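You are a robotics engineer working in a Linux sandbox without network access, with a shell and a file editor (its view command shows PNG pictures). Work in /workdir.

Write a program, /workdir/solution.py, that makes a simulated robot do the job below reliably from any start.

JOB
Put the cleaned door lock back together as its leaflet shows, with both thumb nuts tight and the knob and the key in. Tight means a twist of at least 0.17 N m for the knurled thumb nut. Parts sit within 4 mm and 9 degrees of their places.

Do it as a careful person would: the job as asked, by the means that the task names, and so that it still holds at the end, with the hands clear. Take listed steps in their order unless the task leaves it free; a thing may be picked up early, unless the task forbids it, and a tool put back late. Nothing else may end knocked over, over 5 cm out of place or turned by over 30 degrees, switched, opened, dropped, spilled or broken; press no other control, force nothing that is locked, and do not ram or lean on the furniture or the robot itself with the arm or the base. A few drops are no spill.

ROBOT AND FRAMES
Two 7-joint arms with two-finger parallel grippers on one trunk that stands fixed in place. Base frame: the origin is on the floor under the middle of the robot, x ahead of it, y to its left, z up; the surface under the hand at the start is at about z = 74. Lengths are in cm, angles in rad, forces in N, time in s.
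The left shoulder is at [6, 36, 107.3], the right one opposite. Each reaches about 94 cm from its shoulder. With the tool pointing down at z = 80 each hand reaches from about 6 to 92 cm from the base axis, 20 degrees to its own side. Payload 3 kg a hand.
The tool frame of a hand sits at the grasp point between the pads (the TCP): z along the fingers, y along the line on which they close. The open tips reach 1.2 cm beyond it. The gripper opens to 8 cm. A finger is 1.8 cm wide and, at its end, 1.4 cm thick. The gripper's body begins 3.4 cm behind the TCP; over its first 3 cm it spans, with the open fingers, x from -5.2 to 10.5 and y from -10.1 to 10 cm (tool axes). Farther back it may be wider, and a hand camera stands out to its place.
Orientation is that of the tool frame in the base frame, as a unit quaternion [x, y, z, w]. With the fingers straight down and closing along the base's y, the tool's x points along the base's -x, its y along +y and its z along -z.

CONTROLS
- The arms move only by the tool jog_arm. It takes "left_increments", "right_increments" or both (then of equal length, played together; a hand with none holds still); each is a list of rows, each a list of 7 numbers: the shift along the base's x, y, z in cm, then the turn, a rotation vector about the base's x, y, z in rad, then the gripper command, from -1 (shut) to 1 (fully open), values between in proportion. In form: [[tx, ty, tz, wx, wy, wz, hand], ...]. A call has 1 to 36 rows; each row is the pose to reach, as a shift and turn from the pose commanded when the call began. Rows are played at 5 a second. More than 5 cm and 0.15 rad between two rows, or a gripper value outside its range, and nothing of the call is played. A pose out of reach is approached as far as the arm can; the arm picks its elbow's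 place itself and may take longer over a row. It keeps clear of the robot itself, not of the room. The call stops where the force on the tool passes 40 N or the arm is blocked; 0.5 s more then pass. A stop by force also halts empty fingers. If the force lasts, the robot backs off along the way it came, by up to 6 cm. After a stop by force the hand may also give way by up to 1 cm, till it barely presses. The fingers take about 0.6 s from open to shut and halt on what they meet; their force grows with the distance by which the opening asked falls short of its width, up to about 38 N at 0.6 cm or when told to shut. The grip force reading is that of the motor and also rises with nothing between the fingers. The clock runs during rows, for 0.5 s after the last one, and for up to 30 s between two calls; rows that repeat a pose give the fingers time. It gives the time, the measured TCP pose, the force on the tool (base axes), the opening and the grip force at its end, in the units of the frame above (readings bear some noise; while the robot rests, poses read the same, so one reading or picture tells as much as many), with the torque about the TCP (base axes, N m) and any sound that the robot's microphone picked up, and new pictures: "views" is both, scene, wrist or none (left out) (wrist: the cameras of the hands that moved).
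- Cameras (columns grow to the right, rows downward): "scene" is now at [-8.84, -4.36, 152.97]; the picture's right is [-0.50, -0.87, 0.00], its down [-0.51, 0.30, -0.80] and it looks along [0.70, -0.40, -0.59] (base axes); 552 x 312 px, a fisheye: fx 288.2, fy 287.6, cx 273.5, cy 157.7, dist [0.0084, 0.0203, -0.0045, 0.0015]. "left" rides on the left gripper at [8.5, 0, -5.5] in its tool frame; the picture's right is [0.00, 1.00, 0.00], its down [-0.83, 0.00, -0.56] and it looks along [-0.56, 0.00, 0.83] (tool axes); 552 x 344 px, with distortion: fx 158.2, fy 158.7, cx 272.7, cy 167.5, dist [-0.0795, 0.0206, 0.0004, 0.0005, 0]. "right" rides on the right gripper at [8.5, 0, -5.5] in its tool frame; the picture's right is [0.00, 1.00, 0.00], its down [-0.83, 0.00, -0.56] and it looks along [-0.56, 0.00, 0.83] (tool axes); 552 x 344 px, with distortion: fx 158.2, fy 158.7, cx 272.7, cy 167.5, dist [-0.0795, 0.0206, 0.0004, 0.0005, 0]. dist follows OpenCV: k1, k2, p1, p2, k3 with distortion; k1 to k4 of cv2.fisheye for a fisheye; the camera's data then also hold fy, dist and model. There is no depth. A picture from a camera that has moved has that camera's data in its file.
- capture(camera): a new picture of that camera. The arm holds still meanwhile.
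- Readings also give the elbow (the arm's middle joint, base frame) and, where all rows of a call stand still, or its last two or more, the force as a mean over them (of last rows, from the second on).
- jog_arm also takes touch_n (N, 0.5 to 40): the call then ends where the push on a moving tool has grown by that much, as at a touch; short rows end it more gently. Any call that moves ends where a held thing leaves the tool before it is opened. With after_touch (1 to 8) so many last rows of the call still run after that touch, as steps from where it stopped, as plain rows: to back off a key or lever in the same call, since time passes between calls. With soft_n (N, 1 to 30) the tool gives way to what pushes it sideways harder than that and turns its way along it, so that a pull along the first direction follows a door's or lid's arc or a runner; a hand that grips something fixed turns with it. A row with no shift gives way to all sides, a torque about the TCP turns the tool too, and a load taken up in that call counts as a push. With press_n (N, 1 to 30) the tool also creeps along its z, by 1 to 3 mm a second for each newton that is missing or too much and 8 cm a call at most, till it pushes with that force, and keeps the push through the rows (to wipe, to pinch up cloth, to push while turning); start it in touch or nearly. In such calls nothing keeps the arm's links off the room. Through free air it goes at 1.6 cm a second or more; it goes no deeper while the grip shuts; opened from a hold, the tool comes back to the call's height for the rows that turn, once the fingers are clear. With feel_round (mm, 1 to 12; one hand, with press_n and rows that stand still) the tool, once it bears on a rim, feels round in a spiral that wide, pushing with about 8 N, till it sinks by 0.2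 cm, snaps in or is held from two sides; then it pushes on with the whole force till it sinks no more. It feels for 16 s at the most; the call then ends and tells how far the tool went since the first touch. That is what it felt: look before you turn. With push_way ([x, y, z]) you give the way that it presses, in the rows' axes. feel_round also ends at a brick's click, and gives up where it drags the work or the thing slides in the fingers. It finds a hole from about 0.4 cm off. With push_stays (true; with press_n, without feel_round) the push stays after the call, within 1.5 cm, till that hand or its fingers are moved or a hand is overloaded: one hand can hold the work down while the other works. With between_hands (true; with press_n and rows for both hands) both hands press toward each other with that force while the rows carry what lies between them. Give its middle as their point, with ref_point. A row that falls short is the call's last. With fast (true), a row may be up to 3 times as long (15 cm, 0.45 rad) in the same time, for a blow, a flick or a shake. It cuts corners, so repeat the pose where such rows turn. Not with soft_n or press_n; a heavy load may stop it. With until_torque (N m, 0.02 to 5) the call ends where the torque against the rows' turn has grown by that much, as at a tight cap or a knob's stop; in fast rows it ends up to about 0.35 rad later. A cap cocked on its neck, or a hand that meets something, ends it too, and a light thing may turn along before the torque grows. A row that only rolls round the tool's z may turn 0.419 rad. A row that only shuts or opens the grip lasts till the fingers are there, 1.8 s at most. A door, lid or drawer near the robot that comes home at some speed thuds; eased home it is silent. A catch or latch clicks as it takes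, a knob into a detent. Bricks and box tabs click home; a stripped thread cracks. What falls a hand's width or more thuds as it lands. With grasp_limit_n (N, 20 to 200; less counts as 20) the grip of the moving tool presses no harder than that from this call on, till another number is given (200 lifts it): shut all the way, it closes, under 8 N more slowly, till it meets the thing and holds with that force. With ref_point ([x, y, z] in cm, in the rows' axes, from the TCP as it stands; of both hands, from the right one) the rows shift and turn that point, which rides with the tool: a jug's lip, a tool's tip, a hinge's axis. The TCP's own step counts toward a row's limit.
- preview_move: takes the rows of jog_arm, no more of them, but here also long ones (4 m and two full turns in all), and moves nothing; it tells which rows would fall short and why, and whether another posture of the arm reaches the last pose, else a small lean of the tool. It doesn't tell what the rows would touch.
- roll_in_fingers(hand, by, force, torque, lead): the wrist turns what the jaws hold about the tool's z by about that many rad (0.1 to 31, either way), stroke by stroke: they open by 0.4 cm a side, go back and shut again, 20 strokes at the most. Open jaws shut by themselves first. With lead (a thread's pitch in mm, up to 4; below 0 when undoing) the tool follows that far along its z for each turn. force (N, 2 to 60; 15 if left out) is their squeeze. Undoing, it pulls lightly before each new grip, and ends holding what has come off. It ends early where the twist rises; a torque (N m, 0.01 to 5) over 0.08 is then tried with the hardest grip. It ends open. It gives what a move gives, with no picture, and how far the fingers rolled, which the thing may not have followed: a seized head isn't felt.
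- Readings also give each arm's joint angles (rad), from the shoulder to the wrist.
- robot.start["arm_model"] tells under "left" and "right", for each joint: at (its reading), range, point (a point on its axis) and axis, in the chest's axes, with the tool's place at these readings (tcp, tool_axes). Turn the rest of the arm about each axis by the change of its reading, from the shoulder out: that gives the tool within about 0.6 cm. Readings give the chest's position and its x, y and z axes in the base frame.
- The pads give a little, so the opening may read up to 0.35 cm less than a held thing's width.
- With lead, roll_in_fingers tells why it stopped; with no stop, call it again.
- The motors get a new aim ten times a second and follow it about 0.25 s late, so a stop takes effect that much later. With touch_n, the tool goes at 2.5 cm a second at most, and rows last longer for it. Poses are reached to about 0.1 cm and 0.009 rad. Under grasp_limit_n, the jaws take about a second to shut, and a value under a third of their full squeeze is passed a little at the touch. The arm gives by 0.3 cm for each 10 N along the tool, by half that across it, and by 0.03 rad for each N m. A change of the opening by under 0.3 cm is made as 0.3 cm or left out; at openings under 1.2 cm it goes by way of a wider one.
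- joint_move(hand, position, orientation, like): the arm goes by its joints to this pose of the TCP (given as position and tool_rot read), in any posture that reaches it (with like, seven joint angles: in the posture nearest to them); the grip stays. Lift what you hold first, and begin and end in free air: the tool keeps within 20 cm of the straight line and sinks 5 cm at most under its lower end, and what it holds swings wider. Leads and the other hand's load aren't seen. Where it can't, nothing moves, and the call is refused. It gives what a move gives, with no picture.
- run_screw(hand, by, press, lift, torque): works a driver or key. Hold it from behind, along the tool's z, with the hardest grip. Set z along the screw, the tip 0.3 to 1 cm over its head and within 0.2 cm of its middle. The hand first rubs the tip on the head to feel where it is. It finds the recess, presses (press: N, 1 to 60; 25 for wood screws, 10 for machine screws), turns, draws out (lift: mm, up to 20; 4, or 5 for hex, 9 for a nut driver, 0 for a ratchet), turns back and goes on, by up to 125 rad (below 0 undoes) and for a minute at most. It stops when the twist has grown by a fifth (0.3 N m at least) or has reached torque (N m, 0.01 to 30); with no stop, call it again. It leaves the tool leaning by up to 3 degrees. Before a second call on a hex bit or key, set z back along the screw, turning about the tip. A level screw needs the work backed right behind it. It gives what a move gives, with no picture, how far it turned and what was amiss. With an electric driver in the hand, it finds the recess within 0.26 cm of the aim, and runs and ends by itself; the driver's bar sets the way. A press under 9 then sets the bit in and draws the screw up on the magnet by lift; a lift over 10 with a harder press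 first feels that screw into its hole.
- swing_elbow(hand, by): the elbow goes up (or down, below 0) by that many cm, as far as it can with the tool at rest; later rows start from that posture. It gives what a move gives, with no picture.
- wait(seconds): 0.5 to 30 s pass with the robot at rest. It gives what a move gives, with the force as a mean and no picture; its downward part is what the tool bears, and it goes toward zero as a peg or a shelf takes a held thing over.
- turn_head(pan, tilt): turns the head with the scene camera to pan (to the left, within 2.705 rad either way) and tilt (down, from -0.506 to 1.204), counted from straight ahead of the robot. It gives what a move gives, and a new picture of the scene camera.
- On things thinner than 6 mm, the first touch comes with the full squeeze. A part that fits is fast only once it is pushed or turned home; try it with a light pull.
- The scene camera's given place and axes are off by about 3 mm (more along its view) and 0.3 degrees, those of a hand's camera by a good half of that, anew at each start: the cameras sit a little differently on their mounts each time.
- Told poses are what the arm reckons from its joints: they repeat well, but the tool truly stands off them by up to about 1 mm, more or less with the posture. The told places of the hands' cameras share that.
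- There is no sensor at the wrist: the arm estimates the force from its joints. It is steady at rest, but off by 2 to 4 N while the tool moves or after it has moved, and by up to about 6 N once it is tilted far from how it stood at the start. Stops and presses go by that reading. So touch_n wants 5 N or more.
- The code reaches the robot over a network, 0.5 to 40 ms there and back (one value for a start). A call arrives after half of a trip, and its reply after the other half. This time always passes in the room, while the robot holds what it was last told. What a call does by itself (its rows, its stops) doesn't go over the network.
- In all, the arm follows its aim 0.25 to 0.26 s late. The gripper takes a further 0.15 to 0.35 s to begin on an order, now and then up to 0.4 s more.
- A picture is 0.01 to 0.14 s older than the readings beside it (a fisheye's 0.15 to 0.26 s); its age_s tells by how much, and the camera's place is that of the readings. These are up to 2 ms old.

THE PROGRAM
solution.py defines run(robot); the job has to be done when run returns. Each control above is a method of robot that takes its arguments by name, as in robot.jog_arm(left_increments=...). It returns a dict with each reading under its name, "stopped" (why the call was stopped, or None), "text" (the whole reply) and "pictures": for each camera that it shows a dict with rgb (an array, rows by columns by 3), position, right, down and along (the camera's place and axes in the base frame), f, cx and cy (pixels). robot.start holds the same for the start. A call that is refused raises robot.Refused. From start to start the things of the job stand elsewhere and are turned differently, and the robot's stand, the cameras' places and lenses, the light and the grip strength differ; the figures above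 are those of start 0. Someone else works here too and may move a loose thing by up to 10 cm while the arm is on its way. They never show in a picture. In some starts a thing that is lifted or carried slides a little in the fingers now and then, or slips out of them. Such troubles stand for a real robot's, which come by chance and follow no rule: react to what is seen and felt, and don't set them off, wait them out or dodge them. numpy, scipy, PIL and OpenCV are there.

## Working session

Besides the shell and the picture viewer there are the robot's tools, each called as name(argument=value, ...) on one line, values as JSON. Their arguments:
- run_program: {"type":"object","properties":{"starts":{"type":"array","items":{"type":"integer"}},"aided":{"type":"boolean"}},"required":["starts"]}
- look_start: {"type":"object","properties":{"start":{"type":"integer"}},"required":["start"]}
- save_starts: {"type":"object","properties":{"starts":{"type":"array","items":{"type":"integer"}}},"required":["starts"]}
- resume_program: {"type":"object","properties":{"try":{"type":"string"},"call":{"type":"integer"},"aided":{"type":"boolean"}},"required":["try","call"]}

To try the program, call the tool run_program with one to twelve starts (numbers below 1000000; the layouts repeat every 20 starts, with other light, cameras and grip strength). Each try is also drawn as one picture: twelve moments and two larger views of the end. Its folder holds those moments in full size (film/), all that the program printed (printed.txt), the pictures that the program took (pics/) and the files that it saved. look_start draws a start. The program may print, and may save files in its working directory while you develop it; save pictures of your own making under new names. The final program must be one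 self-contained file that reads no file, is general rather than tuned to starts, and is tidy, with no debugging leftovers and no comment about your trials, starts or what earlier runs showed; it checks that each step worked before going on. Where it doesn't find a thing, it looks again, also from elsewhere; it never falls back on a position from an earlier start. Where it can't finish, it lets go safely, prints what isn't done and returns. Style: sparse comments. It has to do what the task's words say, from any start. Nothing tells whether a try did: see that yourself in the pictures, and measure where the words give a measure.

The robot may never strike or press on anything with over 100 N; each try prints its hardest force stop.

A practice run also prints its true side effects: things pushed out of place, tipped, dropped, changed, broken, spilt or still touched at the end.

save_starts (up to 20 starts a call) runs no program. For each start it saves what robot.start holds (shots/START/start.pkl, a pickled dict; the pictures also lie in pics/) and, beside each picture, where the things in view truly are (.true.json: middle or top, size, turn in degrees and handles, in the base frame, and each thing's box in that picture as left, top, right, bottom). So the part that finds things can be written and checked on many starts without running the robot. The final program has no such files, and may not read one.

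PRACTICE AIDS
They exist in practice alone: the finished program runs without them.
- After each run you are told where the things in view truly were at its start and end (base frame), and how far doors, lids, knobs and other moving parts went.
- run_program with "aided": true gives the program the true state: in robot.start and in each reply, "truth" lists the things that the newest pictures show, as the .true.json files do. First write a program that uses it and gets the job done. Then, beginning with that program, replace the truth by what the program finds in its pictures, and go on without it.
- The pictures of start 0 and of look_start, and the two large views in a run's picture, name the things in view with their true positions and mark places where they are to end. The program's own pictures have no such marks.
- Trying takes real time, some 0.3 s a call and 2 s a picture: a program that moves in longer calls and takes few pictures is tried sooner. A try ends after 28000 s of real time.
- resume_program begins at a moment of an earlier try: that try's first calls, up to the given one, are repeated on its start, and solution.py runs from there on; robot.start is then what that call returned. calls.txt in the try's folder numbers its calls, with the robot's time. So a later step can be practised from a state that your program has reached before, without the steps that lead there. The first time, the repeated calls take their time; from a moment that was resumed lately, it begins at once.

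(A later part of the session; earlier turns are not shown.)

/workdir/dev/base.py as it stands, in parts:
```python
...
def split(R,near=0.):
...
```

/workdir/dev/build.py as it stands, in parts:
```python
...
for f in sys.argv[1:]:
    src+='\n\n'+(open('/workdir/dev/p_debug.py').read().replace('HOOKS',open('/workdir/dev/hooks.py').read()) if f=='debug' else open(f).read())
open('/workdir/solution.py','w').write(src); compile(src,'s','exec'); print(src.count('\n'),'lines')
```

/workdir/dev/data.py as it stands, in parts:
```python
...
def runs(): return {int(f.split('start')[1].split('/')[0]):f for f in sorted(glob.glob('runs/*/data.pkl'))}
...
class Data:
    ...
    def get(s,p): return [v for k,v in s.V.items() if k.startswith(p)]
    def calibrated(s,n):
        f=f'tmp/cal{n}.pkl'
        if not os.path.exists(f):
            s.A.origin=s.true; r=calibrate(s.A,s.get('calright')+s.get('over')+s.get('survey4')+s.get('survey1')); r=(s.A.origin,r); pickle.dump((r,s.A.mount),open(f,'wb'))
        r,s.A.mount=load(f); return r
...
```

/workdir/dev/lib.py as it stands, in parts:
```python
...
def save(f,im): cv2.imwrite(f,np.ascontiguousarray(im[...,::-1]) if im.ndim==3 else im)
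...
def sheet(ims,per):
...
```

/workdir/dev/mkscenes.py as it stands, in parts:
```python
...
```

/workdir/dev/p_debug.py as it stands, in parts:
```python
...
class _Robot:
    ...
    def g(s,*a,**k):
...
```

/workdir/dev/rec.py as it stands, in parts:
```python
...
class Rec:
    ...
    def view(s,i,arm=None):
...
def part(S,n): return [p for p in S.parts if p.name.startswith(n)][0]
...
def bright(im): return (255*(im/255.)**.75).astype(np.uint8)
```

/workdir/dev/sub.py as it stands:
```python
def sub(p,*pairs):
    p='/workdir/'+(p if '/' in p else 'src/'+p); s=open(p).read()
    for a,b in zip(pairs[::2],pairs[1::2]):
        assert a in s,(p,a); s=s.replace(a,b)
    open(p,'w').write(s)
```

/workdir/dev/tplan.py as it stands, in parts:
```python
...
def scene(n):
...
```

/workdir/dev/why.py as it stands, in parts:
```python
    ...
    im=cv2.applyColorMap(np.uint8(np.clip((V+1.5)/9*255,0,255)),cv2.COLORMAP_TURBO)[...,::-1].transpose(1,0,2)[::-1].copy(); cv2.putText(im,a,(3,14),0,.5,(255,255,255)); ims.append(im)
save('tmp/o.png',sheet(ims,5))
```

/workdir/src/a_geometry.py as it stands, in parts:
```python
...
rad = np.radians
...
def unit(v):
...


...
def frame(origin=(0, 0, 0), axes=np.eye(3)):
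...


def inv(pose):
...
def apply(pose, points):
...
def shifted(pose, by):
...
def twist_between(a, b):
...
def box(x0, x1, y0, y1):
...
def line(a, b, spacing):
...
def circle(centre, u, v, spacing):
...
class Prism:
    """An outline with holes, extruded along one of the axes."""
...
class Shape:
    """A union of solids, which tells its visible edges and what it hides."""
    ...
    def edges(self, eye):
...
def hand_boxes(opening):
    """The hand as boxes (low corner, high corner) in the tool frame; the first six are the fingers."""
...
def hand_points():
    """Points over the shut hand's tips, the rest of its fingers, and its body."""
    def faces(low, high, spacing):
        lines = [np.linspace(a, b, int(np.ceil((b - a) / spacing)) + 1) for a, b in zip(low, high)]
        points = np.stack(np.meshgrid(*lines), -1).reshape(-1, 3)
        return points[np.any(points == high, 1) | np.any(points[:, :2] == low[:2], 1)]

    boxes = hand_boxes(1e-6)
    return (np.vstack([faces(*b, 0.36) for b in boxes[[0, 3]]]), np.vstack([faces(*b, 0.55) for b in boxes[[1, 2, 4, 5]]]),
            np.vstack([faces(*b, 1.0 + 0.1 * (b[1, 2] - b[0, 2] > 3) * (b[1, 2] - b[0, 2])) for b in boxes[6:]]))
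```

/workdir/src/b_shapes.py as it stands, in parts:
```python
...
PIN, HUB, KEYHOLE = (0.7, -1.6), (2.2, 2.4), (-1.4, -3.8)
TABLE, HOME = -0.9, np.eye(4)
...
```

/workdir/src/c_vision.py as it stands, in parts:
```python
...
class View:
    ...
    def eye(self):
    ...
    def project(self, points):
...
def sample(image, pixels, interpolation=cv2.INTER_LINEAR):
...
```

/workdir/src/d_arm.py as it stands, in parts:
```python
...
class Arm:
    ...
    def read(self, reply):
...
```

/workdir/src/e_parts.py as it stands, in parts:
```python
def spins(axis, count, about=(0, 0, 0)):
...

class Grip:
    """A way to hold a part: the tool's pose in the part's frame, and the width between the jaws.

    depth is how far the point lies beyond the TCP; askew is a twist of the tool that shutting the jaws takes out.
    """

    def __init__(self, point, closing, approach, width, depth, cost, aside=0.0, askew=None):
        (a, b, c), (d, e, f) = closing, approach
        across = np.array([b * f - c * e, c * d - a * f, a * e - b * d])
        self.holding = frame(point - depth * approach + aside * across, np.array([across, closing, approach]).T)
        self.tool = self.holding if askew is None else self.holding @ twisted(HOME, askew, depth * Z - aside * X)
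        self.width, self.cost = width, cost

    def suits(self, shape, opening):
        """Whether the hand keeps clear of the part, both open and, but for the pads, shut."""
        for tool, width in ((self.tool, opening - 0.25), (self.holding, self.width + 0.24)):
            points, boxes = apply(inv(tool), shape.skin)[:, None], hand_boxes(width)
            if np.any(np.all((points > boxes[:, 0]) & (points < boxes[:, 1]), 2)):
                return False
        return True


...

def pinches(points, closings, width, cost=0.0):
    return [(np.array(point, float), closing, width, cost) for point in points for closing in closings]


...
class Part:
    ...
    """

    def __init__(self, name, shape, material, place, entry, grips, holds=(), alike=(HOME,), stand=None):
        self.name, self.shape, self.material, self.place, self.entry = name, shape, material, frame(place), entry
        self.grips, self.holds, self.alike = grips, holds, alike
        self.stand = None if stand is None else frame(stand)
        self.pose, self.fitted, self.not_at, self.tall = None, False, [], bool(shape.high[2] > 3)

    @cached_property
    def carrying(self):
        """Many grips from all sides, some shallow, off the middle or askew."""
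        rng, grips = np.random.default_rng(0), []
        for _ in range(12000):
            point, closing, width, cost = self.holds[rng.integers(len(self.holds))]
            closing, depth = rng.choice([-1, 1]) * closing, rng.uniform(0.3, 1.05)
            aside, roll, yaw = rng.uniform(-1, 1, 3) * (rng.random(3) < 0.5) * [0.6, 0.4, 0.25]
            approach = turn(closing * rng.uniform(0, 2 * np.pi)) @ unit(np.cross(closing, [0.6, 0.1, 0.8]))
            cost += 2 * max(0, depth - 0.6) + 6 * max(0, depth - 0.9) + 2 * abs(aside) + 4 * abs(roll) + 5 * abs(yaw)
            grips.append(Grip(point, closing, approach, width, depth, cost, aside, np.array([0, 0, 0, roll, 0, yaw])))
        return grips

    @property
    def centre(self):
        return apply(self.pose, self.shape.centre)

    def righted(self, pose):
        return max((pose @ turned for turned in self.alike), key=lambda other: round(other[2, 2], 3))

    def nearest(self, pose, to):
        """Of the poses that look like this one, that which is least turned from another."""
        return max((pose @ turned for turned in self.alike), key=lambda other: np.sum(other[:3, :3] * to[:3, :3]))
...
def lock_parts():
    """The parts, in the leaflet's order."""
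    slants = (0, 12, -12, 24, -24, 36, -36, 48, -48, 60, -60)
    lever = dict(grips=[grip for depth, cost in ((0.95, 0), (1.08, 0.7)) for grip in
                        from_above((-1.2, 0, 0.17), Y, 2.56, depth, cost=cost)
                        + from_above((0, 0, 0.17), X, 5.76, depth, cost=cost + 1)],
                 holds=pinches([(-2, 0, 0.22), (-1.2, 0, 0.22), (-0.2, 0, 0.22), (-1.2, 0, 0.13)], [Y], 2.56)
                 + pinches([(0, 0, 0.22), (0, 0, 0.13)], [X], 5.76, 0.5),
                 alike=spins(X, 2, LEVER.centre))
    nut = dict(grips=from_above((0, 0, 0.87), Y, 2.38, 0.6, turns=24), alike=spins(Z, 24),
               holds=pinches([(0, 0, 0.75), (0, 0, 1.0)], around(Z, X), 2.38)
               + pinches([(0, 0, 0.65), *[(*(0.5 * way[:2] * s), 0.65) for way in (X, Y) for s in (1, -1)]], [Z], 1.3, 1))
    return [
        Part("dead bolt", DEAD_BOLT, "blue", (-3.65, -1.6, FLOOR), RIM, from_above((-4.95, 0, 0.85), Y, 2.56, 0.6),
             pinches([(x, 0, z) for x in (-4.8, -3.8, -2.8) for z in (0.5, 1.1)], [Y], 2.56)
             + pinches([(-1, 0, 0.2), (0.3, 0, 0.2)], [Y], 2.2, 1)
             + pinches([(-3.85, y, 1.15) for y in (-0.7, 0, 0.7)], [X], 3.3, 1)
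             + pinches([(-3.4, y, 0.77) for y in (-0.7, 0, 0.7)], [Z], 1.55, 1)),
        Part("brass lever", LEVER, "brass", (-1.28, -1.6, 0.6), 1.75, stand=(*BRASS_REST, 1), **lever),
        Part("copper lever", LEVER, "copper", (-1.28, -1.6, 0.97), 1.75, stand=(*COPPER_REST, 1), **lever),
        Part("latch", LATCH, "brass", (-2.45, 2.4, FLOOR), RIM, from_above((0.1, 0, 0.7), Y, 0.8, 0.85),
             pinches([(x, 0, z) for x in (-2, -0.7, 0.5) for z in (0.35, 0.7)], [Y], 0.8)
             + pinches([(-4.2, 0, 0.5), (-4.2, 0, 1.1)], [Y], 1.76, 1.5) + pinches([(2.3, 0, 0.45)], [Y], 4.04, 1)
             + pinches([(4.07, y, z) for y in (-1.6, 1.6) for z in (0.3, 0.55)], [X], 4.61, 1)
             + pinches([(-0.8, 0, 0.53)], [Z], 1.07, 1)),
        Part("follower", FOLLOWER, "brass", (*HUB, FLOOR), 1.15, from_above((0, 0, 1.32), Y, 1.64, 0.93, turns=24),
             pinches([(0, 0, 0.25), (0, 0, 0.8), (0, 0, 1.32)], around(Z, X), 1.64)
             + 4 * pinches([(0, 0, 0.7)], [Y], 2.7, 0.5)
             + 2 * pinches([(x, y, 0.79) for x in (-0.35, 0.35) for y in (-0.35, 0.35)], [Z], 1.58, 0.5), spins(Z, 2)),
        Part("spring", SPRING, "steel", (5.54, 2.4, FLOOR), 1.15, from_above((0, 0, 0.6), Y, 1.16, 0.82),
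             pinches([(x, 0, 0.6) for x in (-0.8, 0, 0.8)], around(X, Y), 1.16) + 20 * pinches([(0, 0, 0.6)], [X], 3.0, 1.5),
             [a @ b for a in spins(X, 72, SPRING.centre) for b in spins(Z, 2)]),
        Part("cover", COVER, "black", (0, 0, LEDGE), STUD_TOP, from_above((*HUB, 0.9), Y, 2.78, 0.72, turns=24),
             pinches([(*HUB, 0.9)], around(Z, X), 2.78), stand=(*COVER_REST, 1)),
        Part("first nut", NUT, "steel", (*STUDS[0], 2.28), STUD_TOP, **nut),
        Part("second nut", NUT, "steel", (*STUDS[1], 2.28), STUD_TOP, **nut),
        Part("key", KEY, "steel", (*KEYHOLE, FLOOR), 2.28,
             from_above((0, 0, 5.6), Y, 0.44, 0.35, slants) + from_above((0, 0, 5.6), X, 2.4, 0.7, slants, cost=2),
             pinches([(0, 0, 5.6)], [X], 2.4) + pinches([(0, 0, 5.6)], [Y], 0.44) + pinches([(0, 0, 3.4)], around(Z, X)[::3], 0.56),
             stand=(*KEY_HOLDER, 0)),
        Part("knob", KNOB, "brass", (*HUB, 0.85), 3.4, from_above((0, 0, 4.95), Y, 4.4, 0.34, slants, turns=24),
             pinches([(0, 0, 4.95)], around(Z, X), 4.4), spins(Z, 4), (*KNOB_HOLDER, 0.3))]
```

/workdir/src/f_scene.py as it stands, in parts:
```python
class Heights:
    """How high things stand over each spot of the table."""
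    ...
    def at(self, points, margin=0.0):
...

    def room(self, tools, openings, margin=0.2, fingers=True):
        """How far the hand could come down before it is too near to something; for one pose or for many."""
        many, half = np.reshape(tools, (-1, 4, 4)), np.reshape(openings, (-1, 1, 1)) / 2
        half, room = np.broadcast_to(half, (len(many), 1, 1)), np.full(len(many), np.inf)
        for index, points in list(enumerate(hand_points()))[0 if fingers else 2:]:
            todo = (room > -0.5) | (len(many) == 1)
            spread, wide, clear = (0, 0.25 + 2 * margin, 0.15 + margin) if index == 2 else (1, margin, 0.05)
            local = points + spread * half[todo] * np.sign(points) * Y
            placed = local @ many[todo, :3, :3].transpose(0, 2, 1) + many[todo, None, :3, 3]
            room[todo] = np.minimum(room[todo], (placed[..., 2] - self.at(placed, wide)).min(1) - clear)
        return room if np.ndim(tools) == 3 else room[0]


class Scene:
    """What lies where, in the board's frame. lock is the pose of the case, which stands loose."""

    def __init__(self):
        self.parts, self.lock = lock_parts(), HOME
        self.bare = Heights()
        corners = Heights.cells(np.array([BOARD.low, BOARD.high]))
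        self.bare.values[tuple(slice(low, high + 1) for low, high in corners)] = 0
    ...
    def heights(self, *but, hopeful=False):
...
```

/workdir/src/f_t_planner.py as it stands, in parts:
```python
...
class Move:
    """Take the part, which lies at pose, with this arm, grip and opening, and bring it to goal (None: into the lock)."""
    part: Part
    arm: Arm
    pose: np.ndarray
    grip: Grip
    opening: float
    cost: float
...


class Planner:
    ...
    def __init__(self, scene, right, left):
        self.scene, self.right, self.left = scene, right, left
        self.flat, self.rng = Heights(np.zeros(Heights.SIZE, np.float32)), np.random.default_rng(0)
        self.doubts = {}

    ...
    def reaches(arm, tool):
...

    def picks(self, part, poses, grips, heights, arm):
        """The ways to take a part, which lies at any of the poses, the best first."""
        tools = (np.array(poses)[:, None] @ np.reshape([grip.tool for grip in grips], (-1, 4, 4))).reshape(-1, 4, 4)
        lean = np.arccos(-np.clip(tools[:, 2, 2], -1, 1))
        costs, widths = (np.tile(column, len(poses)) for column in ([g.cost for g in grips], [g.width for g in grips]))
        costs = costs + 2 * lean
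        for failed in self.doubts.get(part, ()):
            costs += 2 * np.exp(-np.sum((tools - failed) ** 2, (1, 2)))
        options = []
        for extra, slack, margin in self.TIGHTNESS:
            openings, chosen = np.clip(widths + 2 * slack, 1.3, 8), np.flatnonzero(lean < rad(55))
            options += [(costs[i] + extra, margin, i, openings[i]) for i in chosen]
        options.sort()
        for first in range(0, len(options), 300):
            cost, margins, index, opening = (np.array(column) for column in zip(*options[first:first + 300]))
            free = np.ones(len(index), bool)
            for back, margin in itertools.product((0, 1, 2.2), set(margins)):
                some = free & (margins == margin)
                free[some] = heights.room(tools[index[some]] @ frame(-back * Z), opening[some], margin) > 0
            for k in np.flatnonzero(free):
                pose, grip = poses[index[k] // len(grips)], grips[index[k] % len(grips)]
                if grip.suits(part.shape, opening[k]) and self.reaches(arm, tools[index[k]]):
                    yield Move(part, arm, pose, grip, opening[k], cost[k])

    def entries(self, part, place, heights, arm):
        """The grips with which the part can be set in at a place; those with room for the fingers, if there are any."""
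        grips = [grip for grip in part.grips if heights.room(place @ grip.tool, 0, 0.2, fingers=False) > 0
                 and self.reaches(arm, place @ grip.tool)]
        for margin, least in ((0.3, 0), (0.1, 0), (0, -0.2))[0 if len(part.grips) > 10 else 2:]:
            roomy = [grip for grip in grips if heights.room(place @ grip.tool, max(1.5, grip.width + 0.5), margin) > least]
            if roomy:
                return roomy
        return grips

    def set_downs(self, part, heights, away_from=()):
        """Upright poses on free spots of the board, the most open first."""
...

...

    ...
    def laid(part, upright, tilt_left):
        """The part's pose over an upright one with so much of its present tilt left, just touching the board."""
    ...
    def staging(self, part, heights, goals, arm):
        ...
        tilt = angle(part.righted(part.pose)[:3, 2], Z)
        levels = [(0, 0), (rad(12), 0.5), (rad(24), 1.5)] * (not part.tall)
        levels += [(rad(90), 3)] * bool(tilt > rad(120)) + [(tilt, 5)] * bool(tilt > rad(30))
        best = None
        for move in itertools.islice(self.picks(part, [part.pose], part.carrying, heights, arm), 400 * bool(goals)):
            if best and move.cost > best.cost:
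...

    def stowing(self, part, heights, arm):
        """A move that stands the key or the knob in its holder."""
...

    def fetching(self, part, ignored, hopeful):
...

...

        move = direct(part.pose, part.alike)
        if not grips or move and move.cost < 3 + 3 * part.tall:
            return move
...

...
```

```bash
cd /workdir && python - <<'EOF'
import sys,re; sys.path.insert(0,'/workdir/dev')
from sub import sub
s=open('src/e_parts.py').read()
a=s.index("class Grip:"); b=s.index("def pinches(")
s=s[:a]+'''def grips_at(points, closings, approaches, widths, depths, costs, aside=0.0, askew=np.eye(3)):
    """Ways to hold a part: the tool's pose in the part's frame as it comes and as it holds, the width and a cost.

    depths tell how far the points lie beyond the TCP; askew is a turn of the tool that shutting the jaws takes out.
    """
    grips = np.recarray(len(closings), [("tool", float, (4, 4)), ("holding", float, (4, 4)), ("width", float), ("cost", float)])
    axes = np.stack([np.cross(closings, approaches), closings, approaches], -1)
    offsets = np.outer(aside, X) - np.outer(depths, Z)
    for poses, turned in ((grips.holding, axes), (grips.tool, axes @ askew)):
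        poses[:] = HOME
        poses[:, :3, :3], poses[:, :3, 3] = turned, points + (turned @ offsets[..., None])[..., 0]
    grips.width, grips.cost = widths, costs
    return grips


def from_above(point, closing, width, depth, pitches=(0,), turns=2, cost=0.0):
    closings = np.repeat([spin[:3, :3] @ closing for spin in spins(Z, turns)], len(pitches), 0)
    pitches = np.tile(rad(pitches), turns)
    approaches = Rotation.from_rotvec(closings * pitches[:, None]).apply(-Z)
    return grips_at(point, closings, approaches, width, depth, cost + 4 * np.abs(pitches))


'''+s[b:]
a=s.index("    @cached_property\n    def carrying"); b=s.index("    @property\n    def centre")
s=s[:a]+'''    def carrying(self, rng, count=40000):
        """Many grips from above on the part as it lies, some shallow, off the middle or askew."""
        points, closings, widths, costs = (np.array(column) for column in zip(*self.holds))
        up = self.pose[2, :3]
        odds = np.maximum(0.8 - np.abs(closings @ up), 1e-6) ** 2
        chosen = rng.choice(len(odds), count, p=odds / odds.sum())
        closings = closings[chosen] * rng.choice([-1, 1], (count, 1))
        pitches = rng.uniform(-1, 1, (count, 1)) * rng.choice([0.2, 0.95], (count, 1))
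        approaches = Rotation.from_rotvec(closings * pitches).apply(unit(closings * (closings @ up)[:, None] - up + 1e-9))
        depths = rng.uniform(0.3, 1.05, count)
        aside, roll, yaw = (rng.uniform(-1, 1, (count, 3)) * (rng.random((count, 3)) < 0.5) * [0.6, 0.4, 0.25]).T
        costs = (costs[chosen] + 2 * np.maximum(0, depths - 0.6) + 6 * np.maximum(0, depths - 0.9)
                 + 2 * np.abs(aside) + 4 * np.abs(roll) + 5 * np.abs(yaw))
        askew = Rotation.from_rotvec(np.outer(roll, X) + np.outer(yaw, Z)).as_matrix()
        return grips_at(points[chosen], closings, approaches, widths[chosen], depths, costs, aside, askew)

    def allows(self, grip, opening):
        """Whether the hand keeps clear of the part, both open and, but for the pads, shut."""
        for tool, width in ((grip.tool, opening - 0.25), (grip.holding, grip.width + 0.24)):
            points, boxes = apply(inv(tool), self.shape.skin)[:, None], hand_boxes(width)
            if np.any(np.all((points > boxes[:, 0]) & (points < boxes[:, 1]), 2)):
                return False
        return True

'''+s[b:]
open('src/e_parts.py','w').write(s)
sub('e_parts.py',"self.grips, self.holds, self.alike = grips, holds, alike","self.grips, self.holds, self.alike = np.hstack(grips).view(np.recarray), holds, alike",
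'''[grip for depth, cost in ((0.95, 0), (1.08, 0.7)) for grip in
                        from_above((-1.2, 0, 0.17), Y, 2.56, depth, cost=cost)
                        + from_above((0, 0, 0.17), X, 5.76, depth, cost=cost + 1)],''','''[from_above(point, closing, width, depth, cost=cost + extra)
                        for point, closing, width, cost in (((-1.2, 0, 0.17), Y, 2.56, 0), ((0, 0, 0.17), X, 5.76, 1))
                        for depth, extra in ((0.95, 0), (1.1, 0.7))],''',
"grips=from_above((0, 0, 0.87), Y, 2.38, 0.6, turns=24)","grips=[from_above((0, 0, 0.87), Y, 2.38, 0.6, turns=24)]",
"from_above((-4.95, 0, 0.85), Y, 2.56, 0.6),","[from_above((-4.95, 0, 0.85), Y, 2.56, 0.6)],",
"from_above((0.1, 0, 0.7), Y, 0.8, 0.85),","[from_above((0.1, 0, 0.7), Y, 0.8, 0.85)],",
"from_above((0, 0, 1.32), Y, 1.64, 0.93, turns=24),","[from_above((0, 0, 1.32), Y, 1.64, 0.93, turns=24)],",
"from_above((0, 0, 0.6), Y, 1.16, 0.82),","[from_above((0, 0, 0.6), Y, 1.16, 0.82)],",
"from_above((*HUB, 0.9), Y, 2.78, 0.72, turns=24),","[from_above((*HUB, 0.9), Y, 2.78, 0.72, turns=24)],",
"from_above((0, 0, 5.6), Y, 0.44, 0.35, slants) + from_above((0, 0, 5.6), X, 2.4, 0.7, slants, cost=2),","[from_above((0, 0, 5.6), Y, 0.44, 0.35, slants), from_above((0, 0, 5.6), X, 2.4, 0.7, slants, cost=2)],",
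"from_above((0, 0, 4.95), Y, 4.4, 0.34, slants, turns=24),","[from_above((0, 0, 4.95), Y, 4.4, 0.34, slants, turns=24)],",
"20 * pinches([(0, 0, 0.6)], [X]","5 * pinches([(0, 0, 0.6)], [X]")
s=open('src/f_t_planner.py').read()
a=s.index("    def picks("); b=s.index("    def set_downs")
s=s[:a]+'''    def picks(self, part, poses, grips, heights, arm):
        """The ways to take a part, which lies at any of the poses, the best first."""
        tools = (np.array(poses)[:, None] @ grips.tool).reshape(-1, 4, 4)
        lean = np.arccos(-np.clip(tools[:, 2, 2], -1, 1))
        costs = np.tile(grips.cost, len(poses)) + 2 * lean
        for failed in self.doubts.get(part, ()):
            costs += 2 * np.exp(-np.sum((tools - failed) ** 2, (1, 2)))
        index = np.flatnonzero(lean < rad(55))
        index, (extra, slack, margin) = np.tile(index, 3), np.repeat(self.TIGHTNESS, len(index), 0).T
        costs, openings = costs[index] + extra, np.clip(grips.width[index % len(grips)] + 2 * slack, 1.3, 8)
        order = np.argsort(costs, kind="stable")
        for some in np.split(order, range(200, len(order), 1000)):
            for back, wide in itertools.product((0, 1, 2.2), np.unique(margin)):
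                free = margin[some] != wide
                free[~free] = heights.fits(tools[index[some[~free]]] @ frame(-back * Z), openings[some[~free]], wide)
                some = some[free]
            for k in some:
                pose, grip = poses[index[k] // len(grips)], grips[index[k] % len(grips)]
                if part.allows(grip, openings[k]) and self.reaches(arm, tools[index[k]]):
                    yield Move(part, arm, pose, grip, openings[k], costs[k])

    def entries(self, part, place, heights, arm):
        """The grips with which the part can be set in at a place; those with room for the fingers, if there are any."""
        grips = part.grips[[heights.room(place @ grip.tool, 0, 0.2, fingers=False) > 0
                            and self.reaches(arm, place @ grip.tool) for grip in part.grips]]
        for margin, sunk in ((0.3, 0), (0.1, 0), (0, 0.25))[0 if len(part.grips) > 10 else 2:]:
            roomy = heights.fits(frame(sunk * Z) @ place @ grips.tool, np.maximum(1.5, grips.width + 0.5), margin)
            if roomy.any():
                return grips[roomy]
        return grips

'''+s[b:]
a=s.index("        best = None\n"); b=s.index("    def stowing")
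s=s[:a]+'''        if not levels or not goals:
            return None
        grips = part.carrying(self.rng)
        tools = np.array([self.laid(part, HOME, tilt_left) for tilt_left, _ in levels])[:, None] @ grips.holding
        drops = np.maximum(0, 0.05 - lowest_of_hand(tools, grips.width + 1))
        extras = np.array(levels)[:, 1:] + 3 * drops + 99 * (drops > 0.4)
        grips.cost += extras.min(0)
        for move in itertools.islice(self.picks(part, [part.pose], grips[grips.cost < 99], heights, arm), 100):
            index = np.argmax(grips.cost == move.grip.cost)
            level = extras[:, index].argmin()
            for goal in goals:
                goal = shifted(self.laid(part, goal, levels[level][0]), Z * drops[level, index])
                tool = goal @ move.grip.holding
                if heights.room(tool, move.grip.width + 1, 0.3) > -0.1 and self.reaches(arm, tool):
                    return replace(move, goal=goal)
        return None

'''+s[b:]
open('src/f_t_planner.py','w').write(s)
sub('f_t_planner.py',"grip: Grip","grip: np.record","self.flat, self.rng = Heights(np.zeros(Heights.SIZE, np.float32)), np.random.default_rng(0)\n        self.doubts = {}","self.rng, self.doubts = np.random.default_rng(0), {}",
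"(rad(24), 1.5)]","(rad(24), 1.5), (rad(32), 3)]","[(tilt, 5)]","[(tilt, 8)]","if not grips or move","if not len(grips) or move")
s=open('src/f_scene.py').read()
a=s.index("    def room(self, tool"); b=s.index("class Scene:")
s=s[:a]+'''    def gaps(self, piece, tools, openings, margin):
        points = hand_points()[piece]
        spread, wide, clear = (0, 0.25 + 2 * margin, 0.15 + margin) if piece == "body" else (0.5, margin, 0.05)
        local = points + spread * np.reshape(openings, (-1, 1, 1)) * np.sign(points) * Y
        placed = local @ tools[:, :3, :3].transpose(0, 2, 1) + tools[:, None, :3, 3]
        return (placed[..., 2] - self.at(placed, wide)).min(1) - clear

    def room(self, tool, opening, margin, fingers=True):
        """How far the hand could come down before it is too near to something."""
        return min(self.gaps(piece, tool[None], opening, margin)[0] for piece in (hand_points() if fingers else ["body"]))

    def fits(self, tools, openings, margin):
        """At which of many poses the hand has room."""
        free = np.ones(len(tools), bool)
        for piece in hand_points():
            free[free] = self.gaps(piece, tools[free], openings[free], margin) > 0
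        return free


'''+s[b:]
open('src/f_scene.py','w').write(s)
s=open('src/a_geometry.py').read()
s=s[:s.index("    return (np.vstack([faces(*b, 0.36)")]+'''    return dict(corners=np.array([(x, y, 1.2) for x in (-0.9, 0.9) for y in (-1.4, -1e-6, 1e-6, 1.4)]),
                tips=np.vstack([faces(*b, 0.36) for b in boxes[[0, 3]]]),
                body=np.vstack([faces(*b, max(1, 0.2 * (b[1, 2] - b[0, 2]))) for b in boxes[6:]]),
                fingers=np.vstack([faces(*b, 0.55) for b in boxes[[1, 2, 4, 5]]]))


def lowest_of_hand(tools, openings):
    """The height of the hand's lowest point, for many poses."""
    up, boxes = tools[..., 2, :3], hand_boxes(0)
    lowest = up @ boxes.mean(1).T - np.abs(up) @ (boxes[:, 1] - boxes[:, 0]).T / 2
    lowest[..., :6] -= np.abs(up[..., 1:2]) * openings[:, None] / 2
    return tools[..., 2, 3] + lowest.min(-1)
'''
s=s.replace("Points over the shut hand's tips, the rest of its fingers, and its body.","Points over the shut hand, piece by piece.")
open('src/a_geometry.py','w').write(s)
EOF
(timeout 560 python dev/tplan.py 20 21 22 23 24 25 26 27 28 29 > tmp/a.txt 2>&1 & timeout 560 python dev/tplan.py 30 31 32 33 34 36 37 38 39 > tmp/b.txt 2>&1; wait); cat tmp/a.txt tmp/b.txt
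```

```text
20 dea bra cop lat [r fol>[  3. -14.]] fol spr cov fir [r secL17:0.7>[  6. -11.]] sec key kno 8s
21 dea bra cop [r lat:1.5>[  6. -11.]t12] lat fol [r spr~L8:1.2>[  6. -11.]] spr cov [r firL20:0.8>[  6. -14.]] fir sec key kno 7s
22 [r kno>[15.  3.]] dea bra:1.0 cop lat fol [r sprL3:1.8>[  6. -14.]] spr cov fir sec key kno 6s
23 dea bra cop lat [r fol~L12:2.8>[  6. -11.]] fol [r kno>[15.  3.]] spr~:0.5 cov fir sec key kno 6s
24 [r dea:1.0>[  6. -14.]] dea bra cop lat fol~:0.5 spr cov [r fir~L27:2.7>[  6. -14.]] fir sec key kno 6s
25 dea bra cop lat [l fol~~L22:15.0>[  6. -14.]t89] [r folL30:4.8>[  6. -14.]t12] fol [r kno>[15.  3.]] spr cov fir~:0.5 [r sec~~L5:2.1>[  6. -11.]] sec key kno 11s
26 dea bra cop lat fol~L18:1.1 spr~~L22:2.6 cov fir [r secL7:0.3>[  6. -14.]] sec key knoL24:2.5 14s
27 [r dea:1.0>[-21. -14.]] dea bra:1.0 cop:1.0 [r kno>[15.  3.]] lat fol~:0.5 spr cov [r fir~L28:1.7>[  6. -11.]] fir sec key kno 6s
28 dea bra cop lat [r folL24:0.8>[  6. -11.]] fol spr cov fir sec key [r kno:8.0>[-15.  -2.]t69] knoL45:3.2 7s
29 dea bra cop lat fol [r spr:0.3>[ -3. -14.]] spr cov fir sec key kno 4s
30 dea bra:1.0 cop:1.0 lat fol~:0.5 spr cov fir sec~~:1.8 key kno 4s
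31 dea bra cop lat [r fol:0.5>[ -6. -11.]] fol [r spr:1.6>[ -6. -11.]] spr cov fir [r sec~L25:2.0>[ -6. -11.]] sec key kno 7s
32 dea~~:1.8 bra:1.0 cop lat fol spr cov [r firL14:0.5>[  6. -11.]] fir [r secL9:0.3>[  6. -14.]] sec key kno 16s
33 dea bra cop lat fol [r spr~~L4:5.0>[-21.  -5.]] spr cov fir sec key kno 4s
34 [r kno>[15.  3.]] dea bra:1.0 cop lat fol~~:1.8 [r spr~L10:1.3>[ -0. -11.]] spr cov [r firL12:1.0>[  3. -14.]] fir sec key kno 8s
36 dea bra cop lat folL38:1.3 [r spr~:3.3>[-15.  -5.]] spr cov [r firL3:0.1>[  6. -14.]] fir [r secL10:0.5>[  3. -14.]] sec key kno 51s
37 dea bra cop lat fol spr cov fir [r secL46:2.5>[-12. -14.]t12] sec key kno 4s
38 [r deaL15:0.6>[-15.  -5.]] dea bra cop lat [r folL11:0.4>[  6. -11.]] fol [r spr~:2.2>[  3. -14.]] spr cov fir~~:1.8 sec key kno 4s
39 dea~:0.5 bra cop lat fol spr~~:1.8 cov [r fir:0.1>[  6. -14.]] fir [r secL15:1.0>[  6. -11.]] sec key kno 21s
```

```bash
cd /workdir
cat > dev/v7.py <<'EOF'
from data import *
ims=[]
for n in (22,27):
    D=Data(n); v=D.V['survey1']
    b=hand_boxes(8); F=Shape(*[Prism(lo[2],hi[2],box(lo[0],hi[0],lo[1],hi[1])) for lo,hi in b[[0,3]]])
    im=bright(up(v.rgb[165:265,170:380],6)).copy()
    p,_=F.edges(apply(inv(v.tool),v.eye))
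    for q in v.project(apply(v.tool,p))[::2]: cv2.circle(im,tuple(np.int32((q-[170,165]+.5)*6)),1,(255,0,0),-1)
    ims.append(im[:460])
save('tmp/o.png',sheet(ims,1))
EOF
python dev/v7.py
```

```text
Traceback (most recent call last):
  File "/workdir/dev/v7.py", line 6, in <module>
    im=bright(up(v.rgb[165:265,170:380],6)).copy()
       ^^^^^^
NameError: name 'bright' is not defined
```

View /workdir/tmp/o.png

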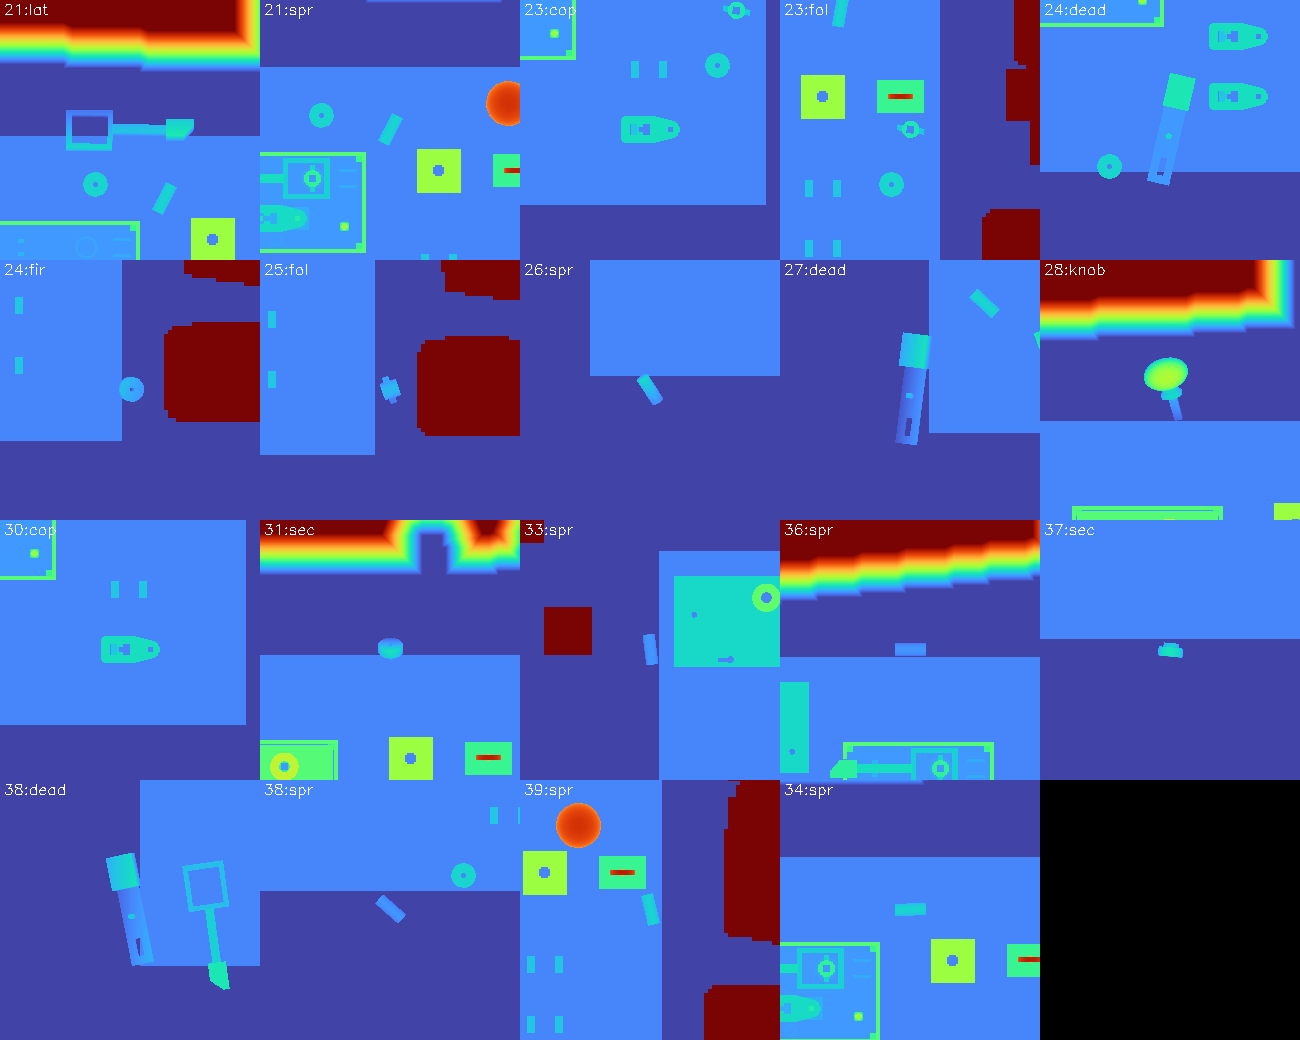

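```bash
cd /workdir && grep "^def bright" dev/rec.py >> dev/lib.py && python dev/v7.py && echo ok
```

```text
ok
```

View /workdir/tmp/o.png

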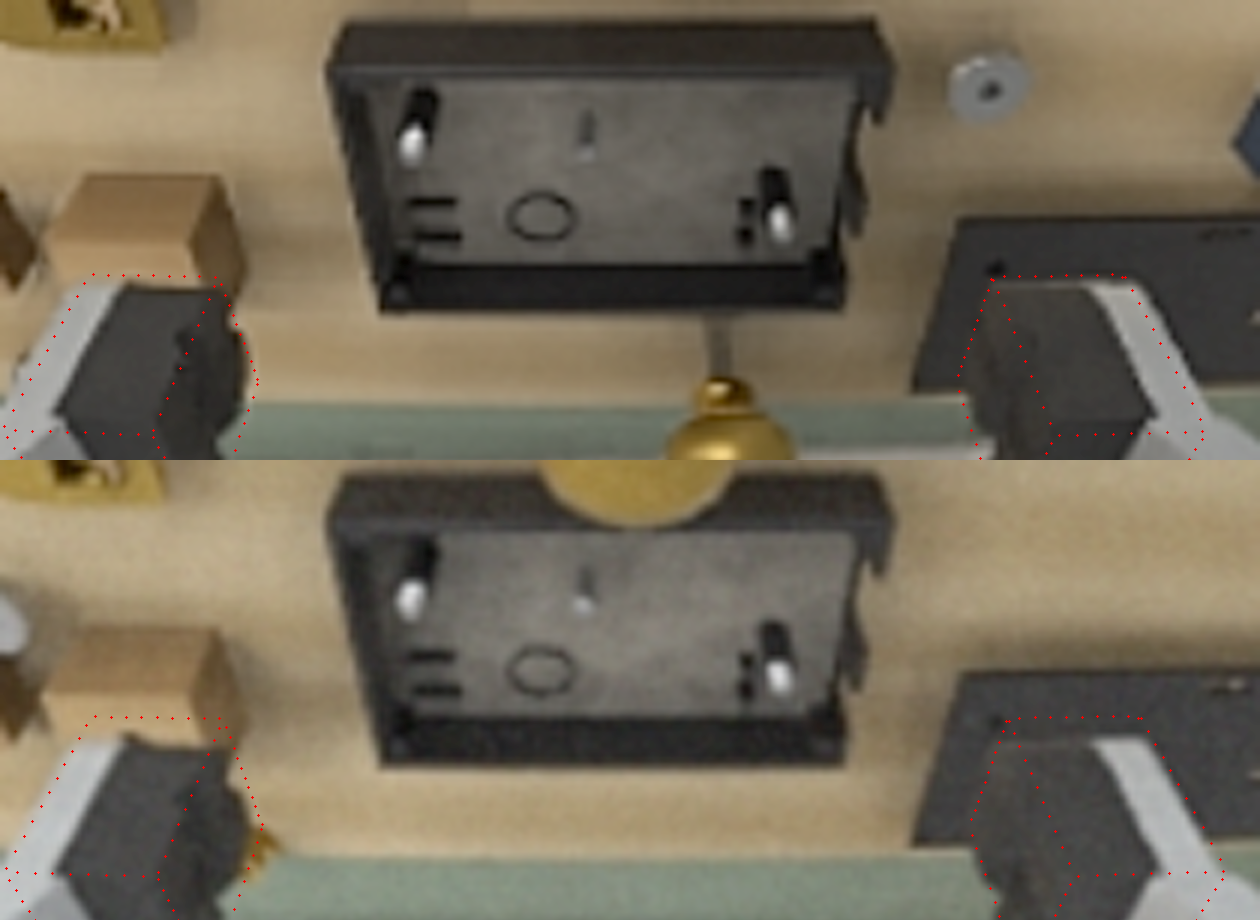

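```bash
cd /workdir && cat > dev/v8.py <<'EOF'
from data import *
k=100; g=np.stack(np.meshgrid(np.arange(3.5,6.3,1/k),np.arange(1.7,-1.5,-1/k)),-1)
acc=[]
for n in runs():
    D=Data(n); ims=[]
    for v in D.get('survey')+D.get('calright'):
        for s in (1,-1):
            p=np.dstack([np.full(g.shape[:2],.88),s*g[...,0],g[...,1]]); ims.append(sample(v.rgb,v.project(apply(v.tool,p)),cv2.INTER_CUBIC))
    m=np.mean(ims,0).mean(2).astype(np.float32); acc.append(m)
    print(n,twist_between(HOME,D.A.mount).round(2)[:3],round(D.sup,2),len(D.get('calright')),end=' | ')
ref=np.mean(acc,0)
for it in range(3):
    sh=[];al=[]
    for m in acc:
        w=np.eye(2,3,dtype=np.float32); _,w=cv2.findTransformECC(ref,m,w,cv2.MOTION_TRANSLATION,(3,100,1e-6),None,5); sh.append(w[:,2])
    sh=np.array(sh); sh-=np.median(sh,0)
    ref=np.mean([cv2.warpAffine(m,np.float32([[1,0,-s[0]],[0,1,-s[1]]]),m.shape[::-1],borderMode=1) for m,s in zip(acc,sh)],0)
print(); print((sh/k).T.round(2))
im=np.dstack([np.uint8(ref)]*3); im=up(im,2)
for y in np.arange(4,6.3,.5): cv2.line(im,(int((y-3.5)*200),0),(int((y-3.5)*200),639),(255,0,0),1); cv2.putText(im,str(y),(int((y-3.5)*200),12),0,.45,(255,255,0))
for z in np.arange(-1,1.7,.5): cv2.line(im,(0,int((1.7-z)*200)),(559,int((1.7-z)*200)),(255,0,0),1); cv2.putText(im,str(z),(0,int((1.7-z)*200)),0,.45,(255,255,0))
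save('tmp/o.png',im)
gy=np.gradient(ref,axis=1); gz=np.gradient(ref,axis=0)
for z in (.9,.5,0,-.3): r=int((1.7-z)*k); print(z,3.5+(100+gy[r,100:170].argmax())/k,3.5+(170+gy[r,170:240].argmin())/k)
for y in (4.3,4.6,5.15): c=int((y-3.5)*k); print(y,1.7-(30+np.abs(gz[30:100,c]).argmax())/k,1.7-(190+np.abs(gz[190:300,c]).argmax())/k)
EOF
python dev/v8.py
```

```text
26 [ 0.02  0.2  -0.21] 0.49 6 | 20 [ 0.08 -0.06  0.27] 0.57 6 | 21 [ 0.07 -0.09 -0.04] 0.59 6 | 22 [ 0.18 -0.03  0.18] 0.59 6 | 23 [ 0.16 -0.31 -0.44] 0.58 6 | 24 [0.11 0.07 0.08] 0.48 6 | 25 [0.05 0.13 0.08] 0.6 6 | 27 [0.11 0.01 0.2 ] 0.57 6 | 28 [ 0.04  0.15 -0.21] 0.44 6 | 29 [-0.21 -0.06 -0.  ] 0.58 6 | 30 [0.24 0.09 0.17] 0.5 6 | 31 [ 0.11 -0.01 -0.15] 0.48 6 | 32 [ 0.02 -0.12  0.15] 0.59 6 | 33 [-0.01 -0.06  0.05] 0.62 6 | 34 [ 0.06 -0.03 -0.57] 0.59 6 | 36 [ 0.1  -0.06 -0.17] 0.62 6 | 37 [-0.1  -0.18 -0.08] 0.59 6 | 38 [-0.12 -0.04 -0.03] 0.59 6 | 39 [0.11 0.27 0.26] 0.53 6 | 
[[ 0.03  0.03 -0.02  0.06  0.   -0.02  0.03 -0.05  0.04 -0.02  0.03  0.03 -0.01 -0.06 -0.04  0.    0.01 -0.06 -0.07]
 [ 0.02 -0.08 -0.05 -0.07 -0.01  0.03 -0.04  0.03 -0.03  0.01  0.06 -0.01 -0.02  0.05  0.04  0.   -0.03  0.04  0.09]]
0.9 4.9399999999999995 5.46
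0.5 4.98 5.47
0 4.99 5.47
-0.3 4.97 5.46
4.3 0.95 -1.11
4.6 0.96 -0.8499999999999999
5.15 0.96 -1.2
```

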